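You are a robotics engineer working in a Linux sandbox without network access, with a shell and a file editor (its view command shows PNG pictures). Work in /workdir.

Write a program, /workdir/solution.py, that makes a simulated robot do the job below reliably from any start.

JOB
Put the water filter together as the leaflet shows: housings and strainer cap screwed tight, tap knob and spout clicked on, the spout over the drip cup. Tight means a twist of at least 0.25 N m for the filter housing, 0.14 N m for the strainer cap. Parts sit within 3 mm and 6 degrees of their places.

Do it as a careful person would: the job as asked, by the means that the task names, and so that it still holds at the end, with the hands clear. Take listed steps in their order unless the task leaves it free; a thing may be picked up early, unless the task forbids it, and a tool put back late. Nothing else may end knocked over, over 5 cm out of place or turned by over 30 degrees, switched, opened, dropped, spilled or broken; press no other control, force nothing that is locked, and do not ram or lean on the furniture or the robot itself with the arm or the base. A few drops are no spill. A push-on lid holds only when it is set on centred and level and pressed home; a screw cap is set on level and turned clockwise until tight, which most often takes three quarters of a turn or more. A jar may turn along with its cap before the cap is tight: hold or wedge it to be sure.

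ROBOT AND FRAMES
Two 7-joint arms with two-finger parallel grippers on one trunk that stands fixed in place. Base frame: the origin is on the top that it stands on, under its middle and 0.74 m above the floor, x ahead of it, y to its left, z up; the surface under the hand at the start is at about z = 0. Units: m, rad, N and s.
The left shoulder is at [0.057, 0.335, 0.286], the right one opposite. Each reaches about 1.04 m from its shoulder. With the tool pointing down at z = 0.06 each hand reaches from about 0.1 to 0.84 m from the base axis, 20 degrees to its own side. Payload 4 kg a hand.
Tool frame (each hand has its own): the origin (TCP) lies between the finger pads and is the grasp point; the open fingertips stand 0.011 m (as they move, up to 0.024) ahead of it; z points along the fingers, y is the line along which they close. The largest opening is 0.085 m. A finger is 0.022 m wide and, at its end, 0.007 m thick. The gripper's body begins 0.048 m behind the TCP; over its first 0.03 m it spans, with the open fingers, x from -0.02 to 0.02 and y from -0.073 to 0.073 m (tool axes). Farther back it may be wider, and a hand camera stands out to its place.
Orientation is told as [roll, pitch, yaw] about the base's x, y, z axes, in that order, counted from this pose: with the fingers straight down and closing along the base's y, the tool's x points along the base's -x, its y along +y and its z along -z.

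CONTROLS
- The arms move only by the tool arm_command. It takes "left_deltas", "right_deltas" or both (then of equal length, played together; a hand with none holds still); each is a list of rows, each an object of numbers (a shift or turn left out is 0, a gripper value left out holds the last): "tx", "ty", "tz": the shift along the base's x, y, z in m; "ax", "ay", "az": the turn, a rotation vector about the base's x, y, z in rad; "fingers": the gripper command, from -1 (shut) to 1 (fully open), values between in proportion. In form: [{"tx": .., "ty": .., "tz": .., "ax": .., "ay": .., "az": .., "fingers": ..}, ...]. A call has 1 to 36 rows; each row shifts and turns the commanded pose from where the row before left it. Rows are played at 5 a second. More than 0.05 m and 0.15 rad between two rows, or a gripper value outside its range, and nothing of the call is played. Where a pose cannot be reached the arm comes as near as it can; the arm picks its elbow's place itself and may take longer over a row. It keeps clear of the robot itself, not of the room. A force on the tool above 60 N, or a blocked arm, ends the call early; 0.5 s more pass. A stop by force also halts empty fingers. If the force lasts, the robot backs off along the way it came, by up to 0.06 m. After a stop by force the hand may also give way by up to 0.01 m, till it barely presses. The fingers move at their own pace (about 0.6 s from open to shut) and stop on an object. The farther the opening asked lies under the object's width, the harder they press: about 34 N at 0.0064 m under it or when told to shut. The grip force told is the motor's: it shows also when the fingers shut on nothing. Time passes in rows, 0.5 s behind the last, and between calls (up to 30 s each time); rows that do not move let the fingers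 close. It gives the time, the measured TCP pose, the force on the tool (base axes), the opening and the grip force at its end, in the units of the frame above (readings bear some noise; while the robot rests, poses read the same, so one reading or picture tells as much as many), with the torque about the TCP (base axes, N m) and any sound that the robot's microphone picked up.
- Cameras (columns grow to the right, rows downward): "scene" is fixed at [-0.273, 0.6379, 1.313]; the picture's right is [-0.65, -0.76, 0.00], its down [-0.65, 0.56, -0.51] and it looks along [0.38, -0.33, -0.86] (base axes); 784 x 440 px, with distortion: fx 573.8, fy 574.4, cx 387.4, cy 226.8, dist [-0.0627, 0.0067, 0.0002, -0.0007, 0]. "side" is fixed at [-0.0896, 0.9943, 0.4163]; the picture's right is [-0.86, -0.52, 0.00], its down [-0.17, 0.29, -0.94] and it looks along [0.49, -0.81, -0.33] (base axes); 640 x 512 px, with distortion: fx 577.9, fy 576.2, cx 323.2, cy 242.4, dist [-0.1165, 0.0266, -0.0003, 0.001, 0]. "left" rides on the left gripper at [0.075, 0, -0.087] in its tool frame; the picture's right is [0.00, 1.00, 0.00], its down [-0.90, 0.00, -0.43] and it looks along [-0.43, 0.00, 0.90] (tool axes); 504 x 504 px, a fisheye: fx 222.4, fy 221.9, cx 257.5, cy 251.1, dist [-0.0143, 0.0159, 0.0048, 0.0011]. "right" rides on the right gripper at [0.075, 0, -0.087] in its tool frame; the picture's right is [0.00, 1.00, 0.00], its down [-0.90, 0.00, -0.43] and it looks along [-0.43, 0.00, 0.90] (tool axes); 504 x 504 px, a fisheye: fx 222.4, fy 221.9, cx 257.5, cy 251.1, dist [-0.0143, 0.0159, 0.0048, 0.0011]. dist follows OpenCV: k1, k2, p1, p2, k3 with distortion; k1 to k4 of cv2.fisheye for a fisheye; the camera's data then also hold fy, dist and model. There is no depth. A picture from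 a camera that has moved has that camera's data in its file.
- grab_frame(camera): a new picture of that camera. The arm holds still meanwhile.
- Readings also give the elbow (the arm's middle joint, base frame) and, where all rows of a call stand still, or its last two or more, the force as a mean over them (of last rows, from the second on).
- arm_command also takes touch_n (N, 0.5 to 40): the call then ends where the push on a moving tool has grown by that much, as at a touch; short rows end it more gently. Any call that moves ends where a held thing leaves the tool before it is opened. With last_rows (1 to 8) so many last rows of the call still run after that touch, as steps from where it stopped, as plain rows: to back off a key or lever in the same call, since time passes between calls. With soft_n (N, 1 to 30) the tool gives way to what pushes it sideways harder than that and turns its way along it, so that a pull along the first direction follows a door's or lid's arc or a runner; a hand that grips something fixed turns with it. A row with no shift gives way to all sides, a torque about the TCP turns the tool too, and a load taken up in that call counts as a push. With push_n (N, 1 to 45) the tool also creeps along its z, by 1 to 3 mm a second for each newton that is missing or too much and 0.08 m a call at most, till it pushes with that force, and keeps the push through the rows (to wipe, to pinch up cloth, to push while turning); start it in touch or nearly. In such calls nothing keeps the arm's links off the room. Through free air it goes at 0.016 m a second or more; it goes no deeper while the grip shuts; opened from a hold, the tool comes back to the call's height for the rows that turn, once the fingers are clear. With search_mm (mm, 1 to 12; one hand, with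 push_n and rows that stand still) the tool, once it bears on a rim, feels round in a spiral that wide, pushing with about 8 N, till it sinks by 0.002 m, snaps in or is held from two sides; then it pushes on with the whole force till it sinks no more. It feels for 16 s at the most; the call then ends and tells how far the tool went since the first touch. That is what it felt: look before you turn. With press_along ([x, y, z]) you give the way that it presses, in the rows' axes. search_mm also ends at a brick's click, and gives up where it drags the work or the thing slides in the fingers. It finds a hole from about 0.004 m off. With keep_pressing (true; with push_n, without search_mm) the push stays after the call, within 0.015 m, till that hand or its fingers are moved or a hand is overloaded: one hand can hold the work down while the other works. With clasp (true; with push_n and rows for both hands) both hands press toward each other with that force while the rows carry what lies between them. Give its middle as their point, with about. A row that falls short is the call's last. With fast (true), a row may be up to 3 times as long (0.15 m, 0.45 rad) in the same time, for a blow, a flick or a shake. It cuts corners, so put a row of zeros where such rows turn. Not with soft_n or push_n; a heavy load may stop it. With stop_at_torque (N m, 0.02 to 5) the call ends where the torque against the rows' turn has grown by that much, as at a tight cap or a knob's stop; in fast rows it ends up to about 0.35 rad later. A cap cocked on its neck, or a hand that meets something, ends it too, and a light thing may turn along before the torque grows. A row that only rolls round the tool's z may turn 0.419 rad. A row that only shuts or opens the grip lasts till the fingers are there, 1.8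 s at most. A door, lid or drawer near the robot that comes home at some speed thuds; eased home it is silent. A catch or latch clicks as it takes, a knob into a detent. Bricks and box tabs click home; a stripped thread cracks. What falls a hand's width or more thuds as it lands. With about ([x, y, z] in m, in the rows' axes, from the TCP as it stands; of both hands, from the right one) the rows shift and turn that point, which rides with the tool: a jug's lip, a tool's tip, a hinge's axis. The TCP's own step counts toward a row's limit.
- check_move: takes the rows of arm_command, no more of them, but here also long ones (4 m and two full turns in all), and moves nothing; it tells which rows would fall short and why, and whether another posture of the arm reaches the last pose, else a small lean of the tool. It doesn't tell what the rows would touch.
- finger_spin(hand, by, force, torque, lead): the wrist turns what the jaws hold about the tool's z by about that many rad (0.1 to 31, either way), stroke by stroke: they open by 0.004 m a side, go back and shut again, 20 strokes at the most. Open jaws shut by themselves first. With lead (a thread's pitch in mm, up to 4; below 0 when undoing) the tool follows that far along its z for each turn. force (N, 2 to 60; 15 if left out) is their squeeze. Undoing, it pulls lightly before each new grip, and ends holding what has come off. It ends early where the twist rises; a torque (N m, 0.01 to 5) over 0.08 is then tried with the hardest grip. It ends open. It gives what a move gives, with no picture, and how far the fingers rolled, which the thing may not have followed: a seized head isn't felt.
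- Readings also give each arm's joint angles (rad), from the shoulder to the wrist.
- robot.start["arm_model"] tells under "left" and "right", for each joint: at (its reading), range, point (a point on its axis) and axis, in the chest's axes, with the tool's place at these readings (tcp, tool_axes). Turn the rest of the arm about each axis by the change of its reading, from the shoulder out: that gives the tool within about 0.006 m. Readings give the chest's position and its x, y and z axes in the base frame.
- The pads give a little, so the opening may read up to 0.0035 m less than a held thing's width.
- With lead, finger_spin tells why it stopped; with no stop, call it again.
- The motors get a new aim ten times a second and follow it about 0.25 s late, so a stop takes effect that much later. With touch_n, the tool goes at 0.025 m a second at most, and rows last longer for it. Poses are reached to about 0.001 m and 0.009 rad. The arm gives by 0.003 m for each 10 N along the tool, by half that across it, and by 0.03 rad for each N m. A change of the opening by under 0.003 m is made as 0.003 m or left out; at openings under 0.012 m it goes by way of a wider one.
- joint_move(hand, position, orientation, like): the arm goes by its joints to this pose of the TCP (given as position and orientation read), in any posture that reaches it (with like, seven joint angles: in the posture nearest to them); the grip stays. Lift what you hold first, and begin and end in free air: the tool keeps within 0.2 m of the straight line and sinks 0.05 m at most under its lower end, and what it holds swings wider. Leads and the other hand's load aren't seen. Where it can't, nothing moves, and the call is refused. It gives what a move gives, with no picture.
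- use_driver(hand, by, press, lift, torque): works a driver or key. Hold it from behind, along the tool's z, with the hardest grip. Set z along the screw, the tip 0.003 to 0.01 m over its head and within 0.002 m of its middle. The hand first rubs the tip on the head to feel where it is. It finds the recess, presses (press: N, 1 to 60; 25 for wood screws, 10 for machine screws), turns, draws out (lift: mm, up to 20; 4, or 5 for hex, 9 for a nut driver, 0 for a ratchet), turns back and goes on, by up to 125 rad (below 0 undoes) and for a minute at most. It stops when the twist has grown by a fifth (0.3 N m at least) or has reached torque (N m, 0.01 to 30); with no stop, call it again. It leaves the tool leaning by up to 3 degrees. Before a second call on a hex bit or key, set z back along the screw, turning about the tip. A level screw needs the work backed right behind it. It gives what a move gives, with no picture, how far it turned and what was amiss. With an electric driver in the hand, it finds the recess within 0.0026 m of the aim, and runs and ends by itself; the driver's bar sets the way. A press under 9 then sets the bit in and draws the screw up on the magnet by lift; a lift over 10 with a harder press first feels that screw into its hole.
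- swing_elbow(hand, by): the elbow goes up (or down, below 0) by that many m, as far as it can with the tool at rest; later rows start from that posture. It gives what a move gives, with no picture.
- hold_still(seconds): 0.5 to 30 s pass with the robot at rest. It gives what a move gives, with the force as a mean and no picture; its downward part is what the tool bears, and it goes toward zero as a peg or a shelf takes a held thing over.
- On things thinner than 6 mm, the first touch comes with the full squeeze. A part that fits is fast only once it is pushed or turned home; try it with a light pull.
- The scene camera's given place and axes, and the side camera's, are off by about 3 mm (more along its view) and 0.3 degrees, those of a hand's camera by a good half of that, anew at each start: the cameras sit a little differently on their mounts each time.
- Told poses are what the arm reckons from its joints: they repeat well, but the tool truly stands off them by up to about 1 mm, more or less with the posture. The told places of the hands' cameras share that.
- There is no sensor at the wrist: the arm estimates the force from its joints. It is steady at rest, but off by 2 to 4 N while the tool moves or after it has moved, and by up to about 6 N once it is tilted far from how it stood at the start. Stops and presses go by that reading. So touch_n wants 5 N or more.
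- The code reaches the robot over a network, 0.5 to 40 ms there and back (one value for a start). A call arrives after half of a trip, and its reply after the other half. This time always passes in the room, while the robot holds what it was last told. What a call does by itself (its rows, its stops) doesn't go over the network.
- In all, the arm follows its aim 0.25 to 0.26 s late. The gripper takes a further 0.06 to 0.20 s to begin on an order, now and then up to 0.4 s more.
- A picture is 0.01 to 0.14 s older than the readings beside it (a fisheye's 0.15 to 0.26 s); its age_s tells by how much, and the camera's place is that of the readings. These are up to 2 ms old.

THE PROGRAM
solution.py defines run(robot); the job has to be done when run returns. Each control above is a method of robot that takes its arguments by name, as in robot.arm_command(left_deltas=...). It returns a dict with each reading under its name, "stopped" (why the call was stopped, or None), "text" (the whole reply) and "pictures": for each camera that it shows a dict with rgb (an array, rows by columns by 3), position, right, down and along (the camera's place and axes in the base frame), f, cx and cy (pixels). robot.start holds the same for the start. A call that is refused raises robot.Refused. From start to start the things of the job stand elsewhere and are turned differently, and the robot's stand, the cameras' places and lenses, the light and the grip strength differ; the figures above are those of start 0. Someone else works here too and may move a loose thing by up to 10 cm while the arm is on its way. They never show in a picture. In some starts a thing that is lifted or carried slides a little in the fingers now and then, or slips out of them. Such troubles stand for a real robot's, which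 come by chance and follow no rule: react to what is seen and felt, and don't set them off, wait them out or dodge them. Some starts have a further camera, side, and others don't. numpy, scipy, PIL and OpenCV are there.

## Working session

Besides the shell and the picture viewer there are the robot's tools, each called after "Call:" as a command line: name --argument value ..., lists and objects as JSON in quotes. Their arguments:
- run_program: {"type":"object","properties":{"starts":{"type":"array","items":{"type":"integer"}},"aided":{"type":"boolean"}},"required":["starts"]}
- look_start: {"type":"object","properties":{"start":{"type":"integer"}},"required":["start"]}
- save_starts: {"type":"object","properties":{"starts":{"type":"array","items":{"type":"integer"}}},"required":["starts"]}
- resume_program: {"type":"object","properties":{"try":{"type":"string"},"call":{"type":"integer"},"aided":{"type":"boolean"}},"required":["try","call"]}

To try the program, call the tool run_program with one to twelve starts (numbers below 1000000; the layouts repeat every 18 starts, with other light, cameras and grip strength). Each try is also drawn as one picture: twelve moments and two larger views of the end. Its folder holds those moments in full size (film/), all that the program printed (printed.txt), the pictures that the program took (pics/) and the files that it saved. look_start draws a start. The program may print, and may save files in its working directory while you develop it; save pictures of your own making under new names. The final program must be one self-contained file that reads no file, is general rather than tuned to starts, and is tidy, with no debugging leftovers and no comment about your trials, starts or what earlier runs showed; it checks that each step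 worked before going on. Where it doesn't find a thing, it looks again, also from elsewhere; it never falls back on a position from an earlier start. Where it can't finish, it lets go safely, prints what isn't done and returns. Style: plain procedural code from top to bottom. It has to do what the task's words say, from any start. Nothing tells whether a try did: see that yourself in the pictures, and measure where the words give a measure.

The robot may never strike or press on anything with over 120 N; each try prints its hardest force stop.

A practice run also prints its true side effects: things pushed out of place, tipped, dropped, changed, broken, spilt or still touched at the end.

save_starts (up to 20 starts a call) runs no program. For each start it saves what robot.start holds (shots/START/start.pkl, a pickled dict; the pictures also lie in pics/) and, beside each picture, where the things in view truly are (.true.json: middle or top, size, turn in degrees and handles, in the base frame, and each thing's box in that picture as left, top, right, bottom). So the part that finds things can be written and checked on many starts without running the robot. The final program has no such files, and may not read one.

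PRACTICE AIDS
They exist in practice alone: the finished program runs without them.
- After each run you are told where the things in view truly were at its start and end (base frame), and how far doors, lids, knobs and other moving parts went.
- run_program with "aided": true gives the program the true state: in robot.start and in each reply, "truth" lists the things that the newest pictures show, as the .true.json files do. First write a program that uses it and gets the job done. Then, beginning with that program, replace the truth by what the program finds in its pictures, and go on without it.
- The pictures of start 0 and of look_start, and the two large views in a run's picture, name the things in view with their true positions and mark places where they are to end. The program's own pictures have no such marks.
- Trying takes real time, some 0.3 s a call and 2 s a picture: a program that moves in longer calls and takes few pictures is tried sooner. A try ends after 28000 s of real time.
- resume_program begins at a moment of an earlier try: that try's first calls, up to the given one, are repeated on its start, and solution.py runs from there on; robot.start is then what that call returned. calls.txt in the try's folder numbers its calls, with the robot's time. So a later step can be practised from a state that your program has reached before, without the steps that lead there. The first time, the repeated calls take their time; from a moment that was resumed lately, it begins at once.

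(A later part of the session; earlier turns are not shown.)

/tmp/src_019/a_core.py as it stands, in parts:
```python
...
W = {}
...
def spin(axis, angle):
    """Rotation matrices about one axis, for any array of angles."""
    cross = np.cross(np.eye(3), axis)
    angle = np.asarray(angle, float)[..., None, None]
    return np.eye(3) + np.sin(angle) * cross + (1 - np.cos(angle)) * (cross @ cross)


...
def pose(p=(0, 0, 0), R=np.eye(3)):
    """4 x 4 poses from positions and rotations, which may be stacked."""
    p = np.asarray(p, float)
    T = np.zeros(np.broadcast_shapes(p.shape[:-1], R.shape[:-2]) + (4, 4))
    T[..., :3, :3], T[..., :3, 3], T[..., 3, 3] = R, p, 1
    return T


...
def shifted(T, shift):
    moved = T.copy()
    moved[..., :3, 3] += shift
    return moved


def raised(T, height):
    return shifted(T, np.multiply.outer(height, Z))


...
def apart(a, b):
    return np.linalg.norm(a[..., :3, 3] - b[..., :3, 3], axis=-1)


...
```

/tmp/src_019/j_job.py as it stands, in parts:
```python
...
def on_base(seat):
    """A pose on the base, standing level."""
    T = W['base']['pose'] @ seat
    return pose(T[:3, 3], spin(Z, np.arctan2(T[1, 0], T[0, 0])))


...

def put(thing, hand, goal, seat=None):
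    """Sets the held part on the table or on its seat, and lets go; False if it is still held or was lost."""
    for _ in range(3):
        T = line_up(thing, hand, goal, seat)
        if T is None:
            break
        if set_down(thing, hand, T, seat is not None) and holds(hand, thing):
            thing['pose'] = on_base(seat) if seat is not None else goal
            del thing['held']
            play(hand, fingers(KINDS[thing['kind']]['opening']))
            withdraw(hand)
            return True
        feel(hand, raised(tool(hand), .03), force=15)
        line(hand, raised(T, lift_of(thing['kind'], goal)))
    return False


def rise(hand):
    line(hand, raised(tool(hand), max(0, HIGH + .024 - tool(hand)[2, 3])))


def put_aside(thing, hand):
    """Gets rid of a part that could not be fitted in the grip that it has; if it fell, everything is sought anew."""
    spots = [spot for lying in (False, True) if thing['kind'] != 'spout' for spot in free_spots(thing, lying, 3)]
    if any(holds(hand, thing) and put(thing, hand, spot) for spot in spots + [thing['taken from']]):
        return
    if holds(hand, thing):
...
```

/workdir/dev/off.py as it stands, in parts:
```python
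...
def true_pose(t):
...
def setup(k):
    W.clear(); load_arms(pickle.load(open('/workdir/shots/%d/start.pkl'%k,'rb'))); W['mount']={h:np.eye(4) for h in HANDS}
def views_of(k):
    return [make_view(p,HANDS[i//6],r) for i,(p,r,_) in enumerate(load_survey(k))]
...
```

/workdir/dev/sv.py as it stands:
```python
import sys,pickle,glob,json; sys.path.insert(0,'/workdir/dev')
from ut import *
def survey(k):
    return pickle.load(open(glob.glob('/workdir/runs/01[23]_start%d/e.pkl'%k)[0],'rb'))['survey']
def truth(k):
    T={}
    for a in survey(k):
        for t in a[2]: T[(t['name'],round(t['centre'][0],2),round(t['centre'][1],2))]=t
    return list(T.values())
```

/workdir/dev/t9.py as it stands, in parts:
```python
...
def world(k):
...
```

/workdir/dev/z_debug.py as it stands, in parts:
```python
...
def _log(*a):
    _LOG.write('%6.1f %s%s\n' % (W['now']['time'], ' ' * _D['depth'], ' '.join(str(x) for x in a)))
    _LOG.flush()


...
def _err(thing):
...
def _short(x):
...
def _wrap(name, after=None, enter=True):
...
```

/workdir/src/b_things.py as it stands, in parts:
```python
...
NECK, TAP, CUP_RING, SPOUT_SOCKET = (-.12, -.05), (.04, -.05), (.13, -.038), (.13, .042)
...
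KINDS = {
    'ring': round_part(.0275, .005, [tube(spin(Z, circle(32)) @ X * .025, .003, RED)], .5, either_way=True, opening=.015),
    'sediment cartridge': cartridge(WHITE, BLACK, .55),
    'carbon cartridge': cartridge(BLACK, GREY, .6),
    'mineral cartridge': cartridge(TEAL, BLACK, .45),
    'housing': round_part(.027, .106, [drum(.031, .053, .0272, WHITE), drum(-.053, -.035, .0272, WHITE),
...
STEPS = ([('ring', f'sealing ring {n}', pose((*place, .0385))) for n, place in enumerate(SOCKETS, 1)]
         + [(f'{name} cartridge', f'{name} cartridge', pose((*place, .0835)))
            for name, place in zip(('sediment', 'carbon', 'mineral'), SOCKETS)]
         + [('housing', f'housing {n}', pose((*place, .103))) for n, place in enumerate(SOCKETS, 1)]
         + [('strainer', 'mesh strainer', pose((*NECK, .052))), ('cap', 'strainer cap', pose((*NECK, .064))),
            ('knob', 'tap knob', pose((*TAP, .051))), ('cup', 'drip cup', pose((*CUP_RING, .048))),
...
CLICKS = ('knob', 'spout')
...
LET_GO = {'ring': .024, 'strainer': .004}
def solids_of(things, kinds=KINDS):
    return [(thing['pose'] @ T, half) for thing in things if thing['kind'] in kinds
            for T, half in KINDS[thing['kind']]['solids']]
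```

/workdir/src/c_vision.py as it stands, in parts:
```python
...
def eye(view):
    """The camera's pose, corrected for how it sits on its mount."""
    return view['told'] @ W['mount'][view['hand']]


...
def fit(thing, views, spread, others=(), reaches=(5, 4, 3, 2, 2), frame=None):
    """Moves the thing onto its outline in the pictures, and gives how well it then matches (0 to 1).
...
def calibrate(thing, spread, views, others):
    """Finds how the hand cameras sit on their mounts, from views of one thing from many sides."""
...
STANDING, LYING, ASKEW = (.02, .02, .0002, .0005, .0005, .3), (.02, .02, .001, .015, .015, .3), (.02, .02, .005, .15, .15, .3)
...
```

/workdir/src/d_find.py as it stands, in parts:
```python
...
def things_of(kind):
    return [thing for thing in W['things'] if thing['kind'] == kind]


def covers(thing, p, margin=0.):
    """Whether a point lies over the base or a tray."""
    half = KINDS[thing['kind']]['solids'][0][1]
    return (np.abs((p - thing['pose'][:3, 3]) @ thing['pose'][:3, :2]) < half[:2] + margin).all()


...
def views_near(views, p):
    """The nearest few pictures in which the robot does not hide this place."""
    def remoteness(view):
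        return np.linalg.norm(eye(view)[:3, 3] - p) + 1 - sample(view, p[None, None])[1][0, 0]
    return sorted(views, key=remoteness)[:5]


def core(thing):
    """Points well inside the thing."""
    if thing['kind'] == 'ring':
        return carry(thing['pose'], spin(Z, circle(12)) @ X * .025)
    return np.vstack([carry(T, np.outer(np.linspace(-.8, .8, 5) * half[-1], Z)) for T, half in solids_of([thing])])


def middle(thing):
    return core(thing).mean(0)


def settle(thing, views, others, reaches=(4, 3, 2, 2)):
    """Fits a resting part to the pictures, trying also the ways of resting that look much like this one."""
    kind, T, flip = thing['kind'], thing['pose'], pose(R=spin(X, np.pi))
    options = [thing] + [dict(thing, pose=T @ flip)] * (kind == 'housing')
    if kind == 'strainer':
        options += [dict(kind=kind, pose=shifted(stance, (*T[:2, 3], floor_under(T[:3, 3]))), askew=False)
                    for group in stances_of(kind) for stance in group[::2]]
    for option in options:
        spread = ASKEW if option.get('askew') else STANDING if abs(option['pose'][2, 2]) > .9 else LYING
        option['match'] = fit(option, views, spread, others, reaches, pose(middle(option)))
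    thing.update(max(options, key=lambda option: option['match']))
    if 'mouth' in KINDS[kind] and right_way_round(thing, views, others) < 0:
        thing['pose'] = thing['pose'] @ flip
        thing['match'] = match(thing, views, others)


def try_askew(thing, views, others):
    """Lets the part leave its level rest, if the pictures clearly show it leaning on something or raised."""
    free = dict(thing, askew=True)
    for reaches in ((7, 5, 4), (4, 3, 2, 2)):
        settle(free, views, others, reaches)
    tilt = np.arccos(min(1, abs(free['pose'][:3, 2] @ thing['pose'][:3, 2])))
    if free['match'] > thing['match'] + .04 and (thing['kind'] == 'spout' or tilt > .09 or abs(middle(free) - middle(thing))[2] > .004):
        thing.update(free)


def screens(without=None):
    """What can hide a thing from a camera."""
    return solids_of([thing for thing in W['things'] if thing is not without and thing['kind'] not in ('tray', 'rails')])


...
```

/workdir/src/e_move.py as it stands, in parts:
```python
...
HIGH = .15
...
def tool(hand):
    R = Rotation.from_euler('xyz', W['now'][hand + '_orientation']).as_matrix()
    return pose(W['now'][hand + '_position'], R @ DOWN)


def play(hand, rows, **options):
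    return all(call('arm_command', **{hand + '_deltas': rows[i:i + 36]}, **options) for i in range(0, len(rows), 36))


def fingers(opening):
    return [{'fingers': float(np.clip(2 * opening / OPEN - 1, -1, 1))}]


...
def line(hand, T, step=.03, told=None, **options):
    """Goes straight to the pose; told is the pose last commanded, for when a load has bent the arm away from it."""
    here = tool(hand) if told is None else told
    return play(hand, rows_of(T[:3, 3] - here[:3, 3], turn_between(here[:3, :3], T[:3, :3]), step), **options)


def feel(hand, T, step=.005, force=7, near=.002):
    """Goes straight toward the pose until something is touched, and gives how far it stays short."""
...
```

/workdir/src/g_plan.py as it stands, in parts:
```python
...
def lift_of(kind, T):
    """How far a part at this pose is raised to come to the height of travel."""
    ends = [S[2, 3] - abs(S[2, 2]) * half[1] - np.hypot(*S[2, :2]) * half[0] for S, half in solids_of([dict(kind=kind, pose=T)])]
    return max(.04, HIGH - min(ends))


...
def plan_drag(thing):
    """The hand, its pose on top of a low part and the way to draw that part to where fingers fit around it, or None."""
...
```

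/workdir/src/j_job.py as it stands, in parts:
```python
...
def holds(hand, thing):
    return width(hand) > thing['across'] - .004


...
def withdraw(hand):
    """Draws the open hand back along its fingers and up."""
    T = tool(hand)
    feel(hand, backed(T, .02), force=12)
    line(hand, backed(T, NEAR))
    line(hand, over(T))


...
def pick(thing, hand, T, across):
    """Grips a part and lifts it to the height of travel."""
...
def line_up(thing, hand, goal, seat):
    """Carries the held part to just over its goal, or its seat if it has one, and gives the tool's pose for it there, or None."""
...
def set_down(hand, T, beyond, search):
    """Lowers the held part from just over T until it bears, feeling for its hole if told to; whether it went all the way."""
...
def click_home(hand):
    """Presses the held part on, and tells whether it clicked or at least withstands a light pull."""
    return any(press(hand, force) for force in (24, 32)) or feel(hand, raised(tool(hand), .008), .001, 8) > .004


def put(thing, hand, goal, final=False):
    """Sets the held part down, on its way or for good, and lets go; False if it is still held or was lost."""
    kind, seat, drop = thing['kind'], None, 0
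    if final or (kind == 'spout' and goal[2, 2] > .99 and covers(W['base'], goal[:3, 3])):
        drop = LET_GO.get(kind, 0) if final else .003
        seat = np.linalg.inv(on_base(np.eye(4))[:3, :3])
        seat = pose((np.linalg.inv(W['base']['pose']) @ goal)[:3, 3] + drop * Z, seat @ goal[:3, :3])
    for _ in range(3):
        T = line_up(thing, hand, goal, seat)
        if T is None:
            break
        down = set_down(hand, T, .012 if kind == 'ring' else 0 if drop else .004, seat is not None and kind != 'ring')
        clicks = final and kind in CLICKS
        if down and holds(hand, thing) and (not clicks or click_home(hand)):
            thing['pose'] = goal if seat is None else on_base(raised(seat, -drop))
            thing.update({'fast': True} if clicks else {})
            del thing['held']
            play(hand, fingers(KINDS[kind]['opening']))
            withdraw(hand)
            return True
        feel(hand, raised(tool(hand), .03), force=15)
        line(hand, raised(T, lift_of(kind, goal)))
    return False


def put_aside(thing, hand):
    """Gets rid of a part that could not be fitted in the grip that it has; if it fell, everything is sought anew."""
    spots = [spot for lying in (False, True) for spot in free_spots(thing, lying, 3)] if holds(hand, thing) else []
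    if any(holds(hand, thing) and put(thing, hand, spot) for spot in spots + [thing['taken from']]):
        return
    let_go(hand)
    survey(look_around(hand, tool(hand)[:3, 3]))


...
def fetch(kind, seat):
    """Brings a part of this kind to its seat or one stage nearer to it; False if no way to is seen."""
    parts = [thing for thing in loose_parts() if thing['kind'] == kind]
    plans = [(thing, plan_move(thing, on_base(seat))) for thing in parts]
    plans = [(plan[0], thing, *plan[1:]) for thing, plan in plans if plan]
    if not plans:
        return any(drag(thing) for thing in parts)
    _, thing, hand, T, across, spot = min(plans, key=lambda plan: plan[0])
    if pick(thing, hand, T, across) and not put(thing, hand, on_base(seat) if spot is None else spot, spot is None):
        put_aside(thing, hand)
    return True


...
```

```bash
cd /workdir; cat dev/z_debug.py dev/off.py dev/t20.py dev/t2.py dev/t9.py dev/lg.sh
```

```text
# ================================================================ development only
import os, pickle, re, resource, time, traceback
np.set_printoptions(precision=1, suppress=True, linewidth=200)
_START = int(re.search(r'start(\d+)', os.getcwd()).group(1)) if 'start' in os.getcwd() else -1
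_LOG = open('log.txt', 'w')
_D = dict(depth=0, truth=[], n=0, looks=[])
_NAME = {'sealing ring': 'ring', 'filter housing': 'housing', 'mesh strainer': 'strainer', 'strainer cap': 'cap', 'tap knob': 'knob',
         'drip cup': 'cup', 'water filter base': 'base', 'water filter leaflet': 'leaflet'}


def _log(*a):
    _LOG.write('%6.1f %s%s\n' % (W['now']['time'], ' ' * _D['depth'], ' '.join(str(x) for x in a)))
    _LOG.flush()


def _centre(thing):
    T = thing['pose']
    if thing['kind'] == 'base':
        return carry(T, [(0, 0, .029)])[0]
    if thing['kind'] == 'spout':
        return carry(T, [(-.037, 0, .068)])[0]
    return T[:3, 3]


def _err(thing):
    c = _centre(thing)
    same = [t for t in _D['truth'] if _NAME.get(t['name'], t['name']) == thing['kind']]
    tilt = np.degrees(np.arccos(np.clip(abs(thing['pose'][2, 2]), 0, 1)))
    if not same:
        return '%s@%s tilt %.0f' % (thing['kind'][:4], c * 1000, tilt)
    t = min(same, key=lambda t: np.linalg.norm(c - t['centre']))
    s = '%s@%s err %s tilt %.1f/%s' % (thing['kind'][:4], np.round(c * 1000), (c - t['centre']) * 1000, tilt, t['tilt'])
    if thing['kind'] == 'base':
        s += ' yaw %.1f/%s' % (np.degrees(np.arctan2(thing['pose'][1, 0], thing['pose'][0, 0])), t['yaw'])
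    return s


def _short(x):
    if isinstance(x, dict) and 'kind' in x:
        return x['kind'][:4]
    if isinstance(x, dict):
        return 'view'
    if isinstance(x, np.ndarray) and x.shape == (4, 4):
        return '<%s %.0fdeg>' % (np.round(x[:3, 3] * 1000, 1), np.degrees(np.arccos(min(1, abs(x[2, 2])))))
    if isinstance(x, (tuple, list)):
        return '(' + ','.join(_short(y) for y in x[:6]) + ')'
    if isinstance(x, (float, np.floating)):
        return '%.4g' % x
    return str(x)


def _wrap(name, after=None, enter=True):
    inner = globals()[name]

    def outer(*a, **k):
        if enter:
            _log('>' + name, *[_short(x) for x in a])
        _D['depth'] += 1
        t0 = time.process_time()
        try:
            r = inner(*a, **k)
        finally:
            _D['depth'] -= 1
        _log('<' + name, _short(r), after(r, *a) if after else '', '[cpu %.1f]' % (time.process_time() - t0) if time.process_time() - t0 > 1 else '')
        return r
    globals()[name] = outer


_call = call


def call(control, **arguments):
    _D['n'] += 1
    if W['now']['time'] > _ONLY.get('limit', 2000):
        raise TimeoutError('sim time limit')
    try:
        r = _call(control, **arguments)
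    except Exception as e:
        _log('#%d' % _D['n'], control, 'REFUSED', e)
        raise
    hand = arguments.get('hand') or ('left' if 'left_deltas' in arguments else 'right')
    now = W['now']
    if control != 'hold_still':
        rows = arguments.get(hand + '_deltas', [])
        extra = {k: v for k, v in arguments.items() if k not in ('hand', 'position', 'orientation', 'like', hand + '_deltas')}
        tot = np.array([sum(row.get(k, 0) for row in rows) for k in ('tx', 'ty', 'tz', 'ax', 'ay', 'az')]) * (1000, 1000, 1000, 57.3, 57.3, 57.3)
        _log('#%d' % _D['n'], control[:5], hand[0], '%dx%s' % (len(rows), tot) if rows else '', extra or '', '->', np.array(now[hand + '_position']) * 1000,
             'F', np.array(now[hand + '_ft_force']), 'Tz %.2f' % now[hand + '_torque'][2], 'w %.1f' % (1000 * width(hand)),
             'STOP: ' + str(now['stopped']) if now['stopped'] else '', 'HEARD ' + str(now['heard']) if 'heard' in now else '')
    return r


def look(hand):
    call('hold_still', seconds=.5)
    reply = W['robot'].grab_frame(camera=hand)
    _D['n'] += 1
    _D['truth'] = reply.get('truth', [])
    picture = reply['pictures'][hand]
    view = make_view(picture, hand, W['now'])
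    view['n'] = len(_D['looks'])
    _log('#%d' % _D['n'], 'LOOK', view['n'], hand[0])
    _D['looks'].append(0)
    state = {k: v for k, v in W.items() if k not in ('robot', 'now')}
    os.makedirs('looks', exist_ok=True)
    pickle.dump((dict(picture, rgb=cv2.imencode('.png', picture['rgb'], [cv2.IMWRITE_PNG_COMPRESSION, 1])[1]), hand,
                 {k: v for k, v in W['now'].items() if k not in ('truth', 'pictures', 'text')}, state, _D['truth']),
                open('looks/%03d.pkl' % view['n'], 'wb'))
    return view


_fit = fit


def fit(*a, **k):
    _D['match'] = _fit(*a, **k)
    return _D['match']


def _things(r, *a):
    return '\n' + '\n'.join('          %s m%.2f' % (_err(t), t.get('match', 0)) for t in W['things'] if t['kind'] != 'rails') + '\n table %s' % (W['table'].ravel() * 1000)


_wrap('survey', _things)
_wrap('follow_base', lambda r, *a: _err(W['base']) + ' m%.2f' % _D['match'], False)
_wrap('follow_parts', lambda r, view, t: _err(t) + ' m%.2f' % t.get('match', 0), False)
_wrap('follow_load', lambda r, t, *a: _err(t) + ' m%.2f' % _D['match'], False)
_wrap('sits', lambda r, t, *a: _err(t) + ' m%.2f' % _D['match'], False)
_wrap('calibrate_hand', lambda r, h: '%s %s %s' % (h in W['calibrated'], W['mount'][h][:3, 3] * 1000, turn_between(np.eye(3), W['mount'][h][:3, :3]) * 1000))
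_wrap('plan_move', None, False)
_wrap('route', None, False)
for _name in ('fit_part', 'pick', 'put', 'put_aside', 'set_down', 'screw', 'find_again', 'find_base_again', 'press_ring'):
    _wrap(_name)

_run = run


def run(robot):
    if _START in _ONLY:
        _ALL = list(STEPS)
        globals()['missing'] = lambda kind: sum(step[0] == kind for step in _ALL) - len(things_of(kind))
        STEPS[:] = [_ALL[i] for i in _ONLY[_START]]
    try:
        _run(robot)
    except Exception:
        _log(traceback.format_exc())
        print(traceback.format_exc()[-600:])
    print('sim %.0f s, cpu %.0f s, %d MB, %d calls' % (W['now']['time'], time.process_time(), resource.getrusage(resource.RUSAGE_SELF).ru_maxrss / 1024, _D['n']))
import sys,pickle,time; sys.path.insert(0,'/workdir/dev')
from sv import survey as load_survey, truth, save, grid
import glob
for f in sorted(glob.glob('/workdir/src/[a-y]_*.py')): exec(compile(open(f).read(),f,'exec'))
NAME={'sealing ring':'ring','filter housing':'housing','mesh strainer':'strainer','strainer cap':'cap','tap knob':'knob','drip cup':'cup','water filter base':'base','water filter leaflet':'leaflet','cartridge tray':'tray','spout tray':'tray'}
def true_pose(t):
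    kind=NAME.get(t['name'],t['name']); c=np.array(t['centre']); y=np.radians(t['yaw'])
    if kind=='base': T=pose((*c[:2],0),spin(Z,y))
    elif kind=='tray': T=pose((*c[:2],0),spin(Z,y+np.pi/2))
    elif kind=='leaflet': T=pose((*c[:2],0),spin(Z,y+np.pi/2))@pose((-.0965,0,0))
    elif kind=='spout': T=pose((*c[:2],.004),spin(Z,y+np.pi/2))@pose((.040,0,0),spin(Y,-.035))
    elif t['tilt']>60: T=pose(c,spin(Z,y)@spin(Y,np.pi/2))
    else: T=pose(c)
    return dict(kind=kind,pose=T)
def setup(k):
    W.clear(); load_arms(pickle.load(open('/workdir/shots/%d/start.pkl'%k,'rb'))); W['mount']={h:np.eye(4) for h in HANDS}
def views_of(k):
    return [make_view(p,HANDS[i//6],r) for i,(p,r,_) in enumerate(load_survey(k))]
def rgb_of(v,dim=True):
    im=v['image'][...,:3].astype(float); m=1-v['image'][...,3:]/255
    if dim: im=im*(1-.5*m)+m*np.array([60,0,60])
    return np.clip(im,0,255).astype(np.uint8)
def overlay(v,things,zoom=2,at=None,size=60,others=(),dim=True):
    im=rgb_of(v,dim); o=np.zeros(2)
    if at is not None:
        c=project(v,np.array(at,float)); o=np.round(c)-size; im=cv2.warpAffine(im,np.array([[1,0,-o[0]],[0,1,-o[1]]],float),(2*size,2*size))
    im=cv2.resize(im,None,fx=zoom,fy=zoom,interpolation=cv2.INTER_CUBIC)
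    for t in things:
        P,out,px,off,cl=edges(t,v,2,others)
        for uv,c in zip((project(v,P)-o+.5)*zoom-.5,cl):
            cv2.circle(im,(int(uv[0]*16),int(uv[1]*16)),16,(255,255,0) if c>.4 else (255,0,255),-1,16,4)
    return im

def load_look(run,n,restore=True):
    pic,hand,rd,state,tr=pickle.load(open('/workdir/runs/%s/looks/%03d.pkl'%(run,n),'rb'))
    pic['rgb']=cv2.imdecode(pic['rgb'],1)
    if restore: W.clear(); W.update(state); W['now']=rd
    v=make_view(pic,hand,rd); v['truth']=tr; v['now']=rd; v['state']=state; return v
def n_looks(run): return len(glob.glob('/workdir/runs/%s/looks/*.pkl'%run))
# offline: post-drop surveys of run 020 (first 12 views), then the close looks
__name__='x'; exec(open('/workdir/dev/off.py').read())
import re
np.set_printoptions(precision=0,suppress=True,linewidth=200)
def centre(t): return carry(t['pose'],[(0,0,.029)])[0] if t['kind']=='base' else carry(t['pose'],[(-.037,0,.068)])[0] if t['kind']=='spout' else t['pose'][:3,3]
def marks(run):
    L=open('/workdir/runs/%s/log.txt'%run).read()
    return int(re.search(r'AFTER (\d+)',L).group(1)),int(re.search(r'CLOSE (\d+)',L).group(1))
def load(k):
    run='020_start%d'%k; a,c=marks(run); C=[load_look(run,i) for i in range(c,n_looks(run))]
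    V=[load_look(run,i) for i in range(a+11,a-1,-1)][::-1]
    tr={}
    for v in V+C[:1]:
        for t in v['truth']: tr[(t['name'],*np.round(t['centre'],2))]=t
    return V,C,list(tr.values())
def judge(t,tr):
    same=[u for u in tr if NAME.get(u['name'],u['name'])==t['kind']]
    if not same: return ' %s:ghost(m%.2f)'%(t['kind'][:4],t['match'])
    u=min(same,key=lambda u:np.linalg.norm(centre(t)-u['centre'])); e=(centre(t)-u['centre'])*1000; tl=np.degrees(np.arccos(np.clip(t['pose'][2,2],-1,1)))
    d=abs(tl-u['tilt'])
    if 'either_way' in KINDS[t['kind']]: d=min(d,abs(180-tl-u['tilt']))
    if np.linalg.norm(e)>(6 if t['kind']=='spout' else 4) or d>7: return ' %s:%s/%.0f:%d/m%.2f'%(t['kind'][:4],e,tl,u['tilt'],t['match'])
    return ''
KS=[0,1,3,4,5,6,7,9,10,11,13,14]
if sys.argv[0].endswith('t20.py'):
  LOOKOUTS[1:]=[]
  for k in [int(a) for a in sys.argv[1:]] or KS:
    V,C,tr=load(k); it=iter(V); W['hand']=V[0]['hand']; W['gone']=[]
    width=lambda h:0; travel=lambda h,T:True; look=lambda h:next(it)
    t0=time.time(); survey(); s='#%d %.0fs'%(k,time.time()-t0)
    for t in loose_parts(): s+=judge(t,tr)
    print(s,'| spout m%.2f'%sum(t['match'] for t in things_of('spout')),'missing',[kd[:4] for kd in SEARCH_ORDER if missing(kd)],flush=True)
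# offline survey on the recorded 12-view surveys
__name__='x'; exec(open('/workdir/dev/off.py').read())
np.set_printoptions(precision=1,suppress=True,linewidth=200)
def centre(t): return carry(t['pose'],[(0,0,.029)])[0] if t['kind']=='base' else carry(t['pose'],[(-.037,0,.068)])[0] if t['kind']=='spout' else t['pose'][:3,3]
LOOKOUTS[1:]=[]
worst={}
for k in [int(a) for a in sys.argv[1:]] or range(18):
    setup(k); V=views_of(k); it=iter(V); W.update(things=[],gone=[],hand='left',table=None)
    width=lambda h:0; travel=lambda h,T:True; look=lambda h:next(it)
    t0=time.time(); survey(); s='#%d %.0fs'%(k,time.time()-t0); tr=truth(k)
    for t in W['things']:
        same=[u for u in tr if NAME.get(u['name'],u['name'])==t['kind']]
        if t['kind'] in('rails','leaflet','tray') or not same: continue
        u=min(same,key=lambda u:np.linalg.norm(centre(t)-u['centre'])); e=(centre(t)-u['centre'])*1000; tl=np.degrees(np.arccos(min(1,abs(t['pose'][2,2]))))
        bad=np.linalg.norm(e)>3.5 or abs(tl-u['tilt'])>5
        if t['kind']=='housing' and u['centre'][2]<.029 and t['pose'][:3,2]@true_pose(u)['pose'][:3,2]<.9: s+=' FLIP'
        if bad: s+=' BAD %s %s tilt %.0f/%d m%.2f'%(t['kind'],e,tl,u['tilt'],t['match'])
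        else: worst.setdefault(t['kind'],[]).append(t['match'])
    print(s,'missing',[kd for kd in SEARCH_ORDER if missing(kd)],'trays',len(things_of('tray')),flush=True)
for kd,m in worst.items(): print(kd,np.sort(m)[:4]*100,np.median(m).round(2))
exec(open('/workdir/dev/off.py').read())
np.set_printoptions(precision=2,suppress=True,linewidth=200)
def world(k):
    setup(k); _,_,W['table']=pickle.load(open('/tmp/big%d.pkl'%k,'rb')); W['things']=[true_pose(t) for t in truth(k)]; W['failed']=[]; W['hand']='left'
    # thin out duplicates
    T=[]
    for t in W['things']:
        if not any(u['kind']==t['kind'] and apart(u['pose'],t['pose'])<.02 for u in T): T.append(t)
    W['things']=T
    for kind in ('tray','leaflet'):
        if len(things_of(kind))<1+(kind=='tray'):
            W['things']=[t for t in W['things'] if t['kind']!=kind]+[t for t in pickle.load(open('/tmp/big%d.pkl'%k,'rb'))[0] if t['kind']==kind]
    for r in things_of('ring'):
        r['pose'][2,3]=.0145
        tr=min(things_of('tray'),key=lambda t:apart(t['pose'],r['pose'])); W['things'].append(dict(kind='rails',pose=pose((*r['pose'][:2,3],0),tr['pose'][:3,:3])))
if __name__=='__main__':
  for k in [int(a) for a in sys.argv[1:]] or range(18):
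    world(k); base=things_of('base')[0]; s='#%d'%k; t0=time.time()
    for kind,name,seat in STEPS:
        thing=[t for t in things_of(kind) if 'seat' not in t][0]; goal=base['pose']@seat
        for n in range(3):
            p=plan_move(thing,goal)
            if p is None: s+=' %s:NONE'%kind[:3]; break
            _,hand,T,w,spot=p; W['hand']=hand
            c=rate(hand,thing,T,lift_of(kind,thing['pose']))
            s+=' %s:%s%.0f/%.1f'%(kind[:3],hand[0],np.degrees(np.arccos(-T[2,2])),c)
            if spot is None: break
            s+='>'; thing['pose']=spot
        thing['pose']=goal; thing['seat']=seat
    print(s,'%.0fs'%(time.time()-t0))
#!/bin/bash
# lg.sh RUN [from] [to] : compact log
grep -v "joint .*Tz [-0-9.]* w [-0-9.]*  $\|<route (\|LOOK" runs/$1/log.txt | awk -v a=${2:-0} -v b=${3:-99999} '/^ *[0-9]+\.[0-9] /{t=$1} t>=a && t<=b' | sed 's/ 1x\[0. 0. 0. 0. 0. 0.\]/ grip/; s/STOP: stopped in row \([0-9]*\) ([a-z]* hand): /STOP\1 /; s/the force on the tool changed.*/touch/; s/the torque grew.*/torque/; s/  */ /g; s/arm_c //' | cut -c1-${W:-190}
```

```bash
cd /workdir; export OMP_NUM_THREADS=1 OPENBLAS_NUM_THREADS=1; (python dev/t20.py 0 1 3 4 5 6 > /tmp/t20a.txt 2>&1 &) ; python dev/t20.py 7 9 10 11 13 14 > /tmp/t20b.txt 2>&1; sleep 10; cat /tmp/t20a.txt /tmp/t20b.txt
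```

```text
#0 18s | spout m0.53 missing []
#1 16s cap:[1. 1. 0.]/82:89/m0.59 | spout m0.66 missing []
#3 25s stra:[1113. -118.  742.]/90:90/m0.41 cup:[ -39. -481.    0.]/90:90/m0.41 | spout m0.47 missing ['cap']
#4 21s spou:[ 3. -5.  6.]/87:86/m0.40 | spout m0.40 missing []
#5 34s spou:[-68. 310.   5.]/2:98/m0.28 stra:[ 111. -179.   -7.]/90:100/m0.29 | spout m0.28 missing []
#6 20s cup:[-1.  0.  2.]/58:0/m0.78 | spout m0.53 missing []
#7 10s | spout m0.45 missing []
#9 25s spou:[-35. -45.  34.]/2:63/m0.31 | spout m0.31 missing []
#10 29s cup:[ 1. -2. -5.]/0:12/m0.53 stra:[-83. 324. -39.]/90:180/m0.32 | spout m0.62 missing ['ring']
#11 30s stra:[ 0. -1. -4.]/12:0/m0.57 spou:[  5. -13. -24.]/92:114/m0.30 | spout m0.30 missing ['hous']
#13 20s | spout m0.59 missing []
#14 11s | spout m0.49 missing []
```

```bash
cd /workdir; python - <<'EOF'
import re
p='src/j_job.py'; s=open(p).read()
old=s[s.index("def put(thing, hand, goal, final=False):"):s.index("def put_aside(")]
new='''def put(thing, hand, goal, seat=None):
    """Sets the held part down, on its way or on its seat, and lets go; False if it is still held or was lost."""
    kind, drop, clicks = thing['kind'], 0, seat is not None and thing['kind'] in CLICKS
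    if seat is not None:
        drop = LET_GO.get(kind, 0)
    elif kind == 'spout' and goal[2, 2] > .99 and covers(W['base'], goal[:3, 3]):
        seat, drop = pose((*SPOUT_SOCKET, .0375), on_base(np.eye(4))[:3, :3].T @ goal[:3, :3]), .003
    for _ in range(3):
        T = line_up(thing, hand, goal, None if seat is None else raised(seat, drop))
        if T is None:
            break
        down = set_down(hand, T, .012 if kind == 'ring' else 0 if drop else .004, seat is not None and kind != 'ring')
        if down and holds(hand, thing) and (not clicks or click_home(hand)):
            thing['pose'] = goal if seat is None else on_base(seat)
            if clicks:
                thing['fast'] = True
            del thing['held']
            play(hand, fingers(KINDS[kind]['opening']))
            withdraw(hand)
            return True
        feel(hand, raised(tool(hand), .03), force=15)
        line(hand, raised(T, lift_of(kind, goal)))
    return False


'''
s=s.replace(old,new)
s=s.replace("""    if pick(thing, hand, T, across) and not put(thing, hand, on_base(seat) if spot is None else spot, spot is None):
""","""    where = (on_base(seat), seat) if spot is None else (spot,)
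    if pick(thing, hand, T, across) and not put(thing, hand, *where):
""")
open(p,'w').write(s)

p='dev/z_debug.py'; s=open(p).read()
s=s.replace("""for _name in ('fit_part', 'pick', 'put', 'put_aside', 'set_down', 'screw', 'find_again', 'find_base_again', 'press_ring'):
    _wrap(_name)""","""_wrap('plan_drag', None, False)
_wrap('find_parts', lambda r, *a: ' | '.join(_err(t) + ' m%.2f' % t['match'] for t in r), False)
_wrap('screw', lambda r, t: 'turns %s' % t.get('turns'))
for _name in ('advance', 'finish', 'drag', 'pick', 'put', 'put_aside', 'set_down', 'find_again', 'find_base_again', 'press_ring', 'check_seats', 'height_of_top', 'click_home', 'let_go'):
    _wrap(_name)""")
s=s.replace("""        _ALL = list(STEPS)
        globals()['missing'] = lambda kind: sum(step[0] == kind for step in _ALL) - len(things_of(kind))
        STEPS[:] = [_ALL[i] for i in _ONLY[_START]]
""","""        _left = steps_left
        globals()['steps_left'] = lambda: [step for step in _left() if step in _ONLY[_START]]
""")
s=s.replace("""        _log('<' + name, _short(r), after""","""        if name == 'find_parts' and not a[2]:
            return r
        _log('<' + name, _short(r), after""")
open('dev/z_debug.py','w').write(s)

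p='dev/t9.py'; s=open(p).read()
s=s.replace("""world(k); base=things_of('base')[0];""","""world(k); W['base']=base=things_of('base')[0];""")
s=s.replace("""            if p is None: s+=' %s:NONE'%kind[:3]; break
""","""            if p is None:
                d=plan_drag(thing); s+=' %s:NONE'%kind[:3]
                if d is None: break
                s+='(drag %s %.0f %s)'%(d[0][0],np.degrees(np.arccos(-d[1][2,2])),d[2]); thing['pose']=shifted(thing['pose'],d[2]); continue
""")
open(p,'w').write(s)
EOF
export OMP_NUM_THREADS=1 OPENBLAS_NUM_THREADS=1; ls /tmp/big*.pkl | wc -l; (python dev/t2.py > /tmp/t2.txt 2>&1 &) ; timeout 550 python dev/t9.py; cat /tmp/t2.txt
```

```text
18
#0 rin:r24/1.5 rin:r8/1.3 rin:l8/1.3 sed:l0/0.0 car:l10/0.1 min:l0/0.0 hou:l0/0.2> hou:l36/0.7 hou:l27/0.5> hou:l36/0.7 hou:r36/1.1 str:l0/0.0 cap:r10/0.2 kno:r20/0.4 cup:r0/0.1 spo:r2/0.0 20s
#1 rin:r16/1.9 rin:r8/1.3 rin:l8/1.3 sed:l10/0.1 car:r10/0.4 min:l10/0.2 hou:l35/1.4 hou:l36/0.7 hou:l10/0.2> hou:l36/0.6 str:l44/1.4> str:r0/0.0 cap:r10/0.2 kno:r10/0.3 cup:r0/0.1 spo:r2/0.0 19s
#2 rin:r8/1.3 rin:r8/1.3 rin:l16/1.0 sed:l0/0.0 car:r10/0.1 min:l10/0.2 hou:l0/0.1> hou:l35/0.6 hou:l36/1.0 hou:r36/0.7 str:r0/0.0 cap:l10/0.2 kno:l20/0.5 cup:r10/0.1 spo:r2/0.1 16s
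#3 rin:r8/1.3 rin:r8/1.3 rin:l16/1.0 sed:l0/0.0 car:l0/0.0 min:l0/0.0 hou:r35/0.6 hou:l40/0.8 hou:r35/0.8 str:r0/0.0 cap:r10/0.1 kno:r20/0.4 cup:r10/0.4 spo:r2/0.1 14s
#4 rin:r8/1.3 rin:r8/1.3 rin:r16/1.5 sed:r0/0.0 car:r0/0.0 min:r0/0.2 hou:r10/0.2> hou:r36/0.6 hou:r0/0.1> hou:r36/0.6 hou:r18/0.4> hou:l0/0.1> hou:r44/0.7 str:l0/0.0 cap:l10/0.2 kno:r20/0.4 cup:r10/0.2 spo:r2/0.1 39s
#5 rin:r8/1.3 rin:r8/1.3 rin:r16/1.3 sed:r0/0.0 car:r38/0.6 min:r0/0.6 hou:r18/0.3> hou:r40/0.8 hou:r52/0.7 hou:r10/0.3> hou:r36/0.7 str:l0/0.0 cap:l10/0.2 kno:r10/0.5 cup:l0/0.0 spo:r2/0.1 28s
#6 rin:r8/1.7 rin:r8/1.3 rin:l16/1.0 sed:l0/0.3 car:r10/0.1 min:l0/0.0 hou:l10/0.3> hou:l36/0.7 hou:r35/0.7 hou:r36/0.7 str:r0/0.0 cap:r20/0.3 kno:r10/0.1 cup:r10/0.2 spo:r12/0.3 21s
#7 rin:r8/1.3 rin:r8/1.3 rin:l8/1.3 sed:l10/0.1 car:r20/0.4 min:r0/0.0 hou:r10/0.2> hou:r36/1.1 hou:l36/1.5 hou:l20/0.3> hou:r36/1.1 str:l0/0.0 cap:l10/0.1 kno:l20/0.4 cup:r0/0.5 spo:r2/0.0 30s
#8 rin:r8/1.3 rin:r8/1.3 rin:l8/1.3 sed:l0/0.2 car:r0/0.0 min:l0/0.0 hou:r36/0.6 hou:l36/0.9 hou:NONE(drag r 17 [0.   0.04 0.  ]) hou:r18/0.3> hou:l40/0.9 str:r0/0.0 cap:r10/0.3 kno:r10/0.1 cup:l20/0.3 spo:r2/0.0 28s
#9 rin:r8/1.3 rin:r8/1.3 rin:l16/1.3 sed:r10/0.1 car:l10/0.2 min:l0/0.0 hou:r40/0.9 hou:r40/0.9 hou:r0/0.0> hou:r40/0.8 str:r0/0.0 cap:r20/0.5 kno:r10/0.6 cup:r20/0.3 spo:r2/0.1 21s
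#10 rin:r8/1.3 rin:r8/1.3 rin:r16/1.4 sed:r0/0.0 car:r20/0.3 min:l0/0.0 hou:l36/1.0 hou:l36/0.6 hou:r36/1.5 str:r10/0.1 cap:l10/0.2 kno:r10/0.3 cup:r10/0.2 spo:r12/0.3 18s
#11 rin:r8/1.3 rin:r8/1.3 rin:l16/1.0 sed:l0/0.2 car:r0/0.0 min:r0/0.0 hou:l0/0.2> hou:r40/0.8 hou:r47/2.1 hou:r47/1.7 str:r0/0.0 cap:r20/0.3 kno:r20/0.4 cup:r20/0.4 spo:r2/0.1 23s
#12 rin:r8/1.3 rin:r8/1.3 rin:r16/1.3 sed:r0/0.0 car:r0/0.0 min:r0/0.0 hou:l44/0.8 hou:l18/0.3> hou:r40/0.8 hou:l52/0.7 str:r0/0.0 cap:r20/0.3 kno:r20/0.9 cup:r10/0.1 spo:r2/0.1 20s
#13 rin:r8/1.3 rin:r8/1.3 rin:l24/1.2 sed:l0/0.0 car:r0/0.1 min:r0/0.0 hou:l0/0.0> hou:l36/0.7 hou:l35/0.6 hou:r40/0.8 str:r0/0.0 cap:r10/0.2 kno:r10/0.2 cup:r20/0.3 spo:r2/0.1 29s
#14 rin:l16/1.7 rin:l16/1.0 rin:r16/1.1 sed:l20/0.3 car:r38/0.7 min:l10/0.1 hou:l40/0.7 hou:l35/0.7 hou:r18/0.4> hou:l36/0.7 str:r10/0.2 cap:r20/0.4 kno:r10/0.2 cup:r0/0.2 spo:r2/0.1 27s
#15 rin:r8/1.3 rin:r8/1.3 rin:l16/1.0 sed:l0/0.0 car:r0/0.1 min:l0/0.0 hou:r47/1.3 hou:r0/0.0 hou:r0/0.0 str:l0/0.1 cap:r20/0.3 kno:r20/0.6 cup:r38/0.6 spo:r2/0.1 22s
#16 rin:r8/1.3 rin:r8/1.3 rin:l16/1.0 sed:l0/0.1 car:r0/0.0 min:r10/0.5 hou:l10/0.2> hou:l36/0.7 hou:l45/0.8 hou:r0/0.1> hou:r35/0.6 str:l0/0.0 cap:l10/0.2 kno:l30/1.0 cup:r10/0.2 spo:r2/0.1 39s
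#17 rin:l16/1.7 rin:l16/1.0 rin:l16/1.7 sed:l20/0.3 car:r20/0.3 min:r20/0.3 hou:l35/1.0 hou:r45/0.8 hou:r0/0.1> hou:r36/0.8 str:l10/0.2 cap:l20/0.3 kno:r20/0.9 cup:r38/0.8 spo:r2/0.1 21s
#0 23s BAD spout [ 0.4  2.2 -5. ] tilt 1/2 m0.52 BAD strainer [-0.4 -2.7 -3. ] tilt 11/0 m0.56 missing [] trays 2
#1 22s missing [] trays 2
#2 32s missing [] trays 2
#3 38s BAD strainer [-0.  -1.9 -4.6] tilt 10/0 m0.53 missing [] trays 2
#4 37s FLIP missing [] trays 2
#5 30s missing [] trays 2
#6 47s missing ['strainer'] trays 2
#7 32s BAD strainer [ 1.1 -1.6 -2.3] tilt 12/0 m0.57 missing [] trays 2
#8 38s BAD strainer [ 0.2  0.5 -7.6] tilt 15/0 m0.61 missing [] trays 2
#9 58s FLIP BAD strainer [ -64.3 -452.4   -2.7] tilt 90/0 m0.27 missing [] trays 2
#10 33s BAD spout [ 1.6  1.6 -5.5] tilt 2/2 m0.56 BAD strainer [-0.5 -2.6 -3.5] tilt 17/0 m0.55 missing [] trays 2
#11 31s BAD cup [0.9 0.3 2.9] tilt 58/0 m0.71 missing [] trays 2
```

```bash
cd /workdir; sleep 60; cat /tmp/t2.txt | tail -19; python - <<'EOF'
p='src/d_find.py'; s=open(p).read()
s=s.replace('''def settle(thing, views''','''def bottom(kind, T):
    """The height of a part's lowest point at this pose."""
    return min(S[2, 3] - abs(S[2, 2]) * half[1] - np.hypot(*S[2, :2]) * half[0] for S, half in solids_of([dict(kind=kind, pose=T)]))


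def settle(thing, views''')
s=s.replace('''    if free['match'] > thing['match'] + .04 and (thing['kind'] == 'spout' or tilt > .09 or abs(middle(free) - middle(thing))[2] > .004):
        thing.update(free)
''','''    differs = thing['kind'] == 'spout' or tilt > .09 or middle(free)[2] > middle(thing)[2] + .004
    sunk = min(map(floor_under, core(free))) - bottom(free['kind'], free['pose'])
    if free['match'] > thing['match'] + .04 and differs and sunk < (.006 if thing['kind'] == 'spout' and tilt > .09 else .002):
        thing.update(free)
''')
open(p,'w').write(s)
p='src/g_plan.py'; s=open(p).read()
s=s.replace('''    ends = [S[2, 3] - abs(S[2, 2]) * half[1] - np.hypot(*S[2, :2]) * half[0] for S, half in solids_of([dict(kind=kind, pose=T)])]
    return max(.04, HIGH - min(ends))''','''    return max(.04, HIGH - bottom(kind, T))''')
open(p,'w').write(s)
EOF
cat > dev/t23.py <<'EOF'
__name__='x'; exec(open('/workdir/dev/off.py').read())
np.set_printoptions(precision=1,suppress=True,linewidth=200)
for k in [int(a) for a in sys.argv[1:]] or range(18):
    setup(k); V=views_of(k); tr=truth(k); W['things']=[]
    for t in tr:
        u=true_pose(t)
        if not any(w['kind']==u['kind'] and apart(u['pose'],w['pose'])<.02 for w in W['things']): W['things'].append(u)
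    W['base']=things_of('base')[0]; calibrate(W['base'],STANDING,V,solids_of(W['things'],['leaflet']))
    s='#%d'%k
    for h in things_of('housing'):
        r=[]
        for T in (h['pose'],h['pose']@pose(R=spin(X,np.pi))):
            o=dict(kind='housing',pose=T); r.append(fit(o,views_near(V,middle(o)),LYING if abs(T[2,2])<.5 else STANDING,screens(h),(4,3,2,2)))
        s+='  %.2f/%.2f%s'%(*r,'!' if r[1]>r[0] else '')
    print(s,flush=True)
EOF
python dev/t23.py
```

```text
#0 23s BAD spout [ 0.4  2.2 -5. ] tilt 1/2 m0.52 BAD strainer [-0.4 -2.7 -3. ] tilt 11/0 m0.56 missing [] trays 2
#1 22s missing [] trays 2
#2 32s missing [] trays 2
#3 38s BAD strainer [-0.  -1.9 -4.6] tilt 10/0 m0.53 missing [] trays 2
#4 37s FLIP missing [] trays 2
#5 30s missing [] trays 2
#6 47s missing ['strainer'] trays 2
#7 32s BAD strainer [ 1.1 -1.6 -2.3] tilt 12/0 m0.57 missing [] trays 2
#8 38s BAD strainer [ 0.2  0.5 -7.6] tilt 15/0 m0.61 missing [] trays 2
#9 58s FLIP BAD strainer [ -64.3 -452.4   -2.7] tilt 90/0 m0.27 missing [] trays 2
#10 33s BAD spout [ 1.6  1.6 -5.5] tilt 2/2 m0.56 BAD strainer [-0.5 -2.6 -3.5] tilt 17/0 m0.55 missing [] trays 2
#11 31s BAD cup [0.9 0.3 2.9] tilt 58/0 m0.71 missing [] trays 2
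#12 31s BAD spout [-0.1  0.5 -6.5] tilt 2/2 m0.50 BAD strainer [ 2.3  0.4 -3.5] tilt 16/0 m0.71 missing [] trays 2
#13 29s BAD strainer [ 2.1 -1.5  0.8] tilt 11/0 m0.46 missing [] trays 2
#14 30s missing [] trays 2
#0  0.47/0.46  0.65/0.58  0.61/0.57
#1  0.66/0.64  0.46/0.37  0.60/0.59
#2  0.53/0.40  0.72/0.64  0.64/0.56
#3  0.73/0.53  0.66/0.55  0.65/0.62
#4  0.05/0.05  0.18/0.22!  0.06/0.06
#5  0.72/0.67  0.10/0.10  0.08/0.06
#6  0.65/0.62  0.70/0.56  0.76/0.54
#7  0.68/0.60  0.62/0.50  0.06/0.06
#8  0.62/0.57  0.71/0.57  0.05/0.05!
#9  0.63/0.57  0.69/0.61  0.72/0.76!
#10  0.61/0.45  0.69/0.59  0.04/0.05!
#11  0.53/0.47  0.09/0.08  0.67/0.55
#12  0.54/0.46  0.70/0.62  0.69/0.55
#13  0.68/0.51  0.82/0.55  0.69/0.58
#14  0.56/0.51  0.62/0.49  0.06/0.07!
#15  0.09/0.09  0.59/0.34  0.70/0.42
#16  0.64/0.58  0.67/0.48  0.75/0.57
#17  0.52/0.40  0.65/0.53  0.80/0.48
```

```bash
cd /workdir; ls runs | tail -30; cat dev/ov.py; grep -n "follow_parts.*hous\|follow_load.*hous\|LOOK" runs/019_start5/log.txt | grep -B1 hous | head -60
```

```text
013_start9
014_start12
015_start12
015_start30
015_start48
016_start12
016_start30
017_start12
018_start0
018_start12
018_start3
018_start5
019_start0
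019_start12
019_start15
019_start2
019_start5
019_start8
020_start0
020_start1
020_start10
020_start11
020_start13
020_start14
020_start3
020_start4
020_start5
020_start6
020_start7
020_start9
# ov.py RUN:n[:zoom:u:v] ... : crops of looks
__name__='x'; exec(open('/workdir/dev/off.py').read())
ims=[]
for a in sys.argv[1:]:
    a=a.split(':'); v=load_look(a[0],int(a[1])); z,u0,v0=[float(x) for x in a[2:]+['2','257','230'][len(a)-2:]]
    im=rgb_of(v,False); im=cv2.warpAffine(im,np.array([[z,0,200-z*u0],[0,z,200-z*v0]]),(400,400),flags=cv2.INTER_CUBIC); cv2.putText(im,a[0][4:]+':'+a[1],(2,14),0,.5,(255,255,0)); ims.append(im)
save('/workdir/dev/a.png',grid(ims,min(4,len(ims))))
370: 425.7   #246 LOOK 47 l
371: 425.7   <follow_parts None hous@[ 437. -480.   32.] err [-0.8 -0.2  1.1] tilt 89.9/90 m0.74 
373: 430.9   #249 LOOK 48 l
374: 430.9   <follow_parts None hous@[ 437. -480.   32.] err [-0.9 -0.3  1.1] tilt 89.9/90 m0.70 
385: 447.5   #258 LOOK 49 l
386: 447.5   <follow_load None hous@[377. -20. 202.] err [-1.   0.1 -0.2] tilt 0.9/0 m0.13 
390: 452.8   #262 LOOK 50 l
391: 452.8   <follow_load None hous@[374. -20. 131.] err [-0.5 -0.2 -0.3] tilt 0.1/1 m0.12 
--
471: 592.4   #328 LOOK 54 l
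472: 592.4   <follow_parts None hous@[406. 225.  32.] err [ 0.  -0.1  1. ] tilt 89.2/90 m0.48 
474: 597.6   #331 LOOK 55 l
475: 597.6   <follow_parts None hous@[406. 225.  32.] err [-0.1 -0.4  0.8] tilt 89.6/90 m0.35 
487: 614.9   #341 LOOK 56 l
488: 614.9   <follow_load None hous@[ 377. -100.  203.] err [-1.3 -0.7  0.4] tilt 0.3/0 m0.20 
492: 620.2   #345 LOOK 57 l
493: 620.2   <follow_load None hous@[ 376. -101.  130.] err [-0.2  0.2 -1.4] tilt 1.4/1 m0.45 
--
563: 736.9   #402 LOOK 61 l
564: 736.9   <follow_parts None hous@[156. -60.  27.] err [-0.1  0.1  0.3] tilt 89.6/90 m0.75 
566: 741.9   #405 LOOK 62 l
567: 741.9   <follow_parts hous hous@[156. -60.  27.] err [ 10.9 -81.9   0.3] tilt 89.6/90 m0.75 
--
586: 769.5   #419 LOOK 66 l
587: 769.5   <follow_parts None hous@[145.  22.  28.] err [0.3 0.1 1.3] tilt 89.9/90 m0.73 
589: 774.9   #422 LOOK 67 l
590: 774.9   <follow_parts None hous@[145.  22.  28.] err [-0.1 -0.3  0.9] tilt 89.7/90 m0.61 
601: 794.9   #431 LOOK 68 l
602: 794.9   <follow_load None hous@[ 377. -174.  203.] err [1.  6.3 0.2] tilt 9.5/0 m0.26 
608: 809.6   #436 LOOK 69 l
609: 809.6   <follow_load None hous@[ 377. -179.  203.] err [-5.5 -0.3 -1.1] tilt 1.3/10 m0.27 
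615: 815.0   #442 LOOK 70 l
616: 815.0   <follow_load None hous@[ 379. -180.  203.] err [ 1.9  0.6 -1.3] tilt 6.1/4 m0.31 
620: 820.3   #446 LOOK 71 l
621: 820.3   <follow_load None hous@[ 369. -180.  132.] err [-4.  -0.1 -1.9] tilt 9.2/2 m0.38 
```

```bash
cd /workdir; python dev/ov.py 019_start5:47:1.6:257:260 019_start5:48:1.6:257:260 019_start5:49:1.6:257:260 019_start5:50:1.6:257:260 019_start5:55:1.6:257:260 019_start5:56:1.6:257:260 019_start5:68:1.6:257:260 019_start5:71:1.6:257:260
```

```text
(no output)
```

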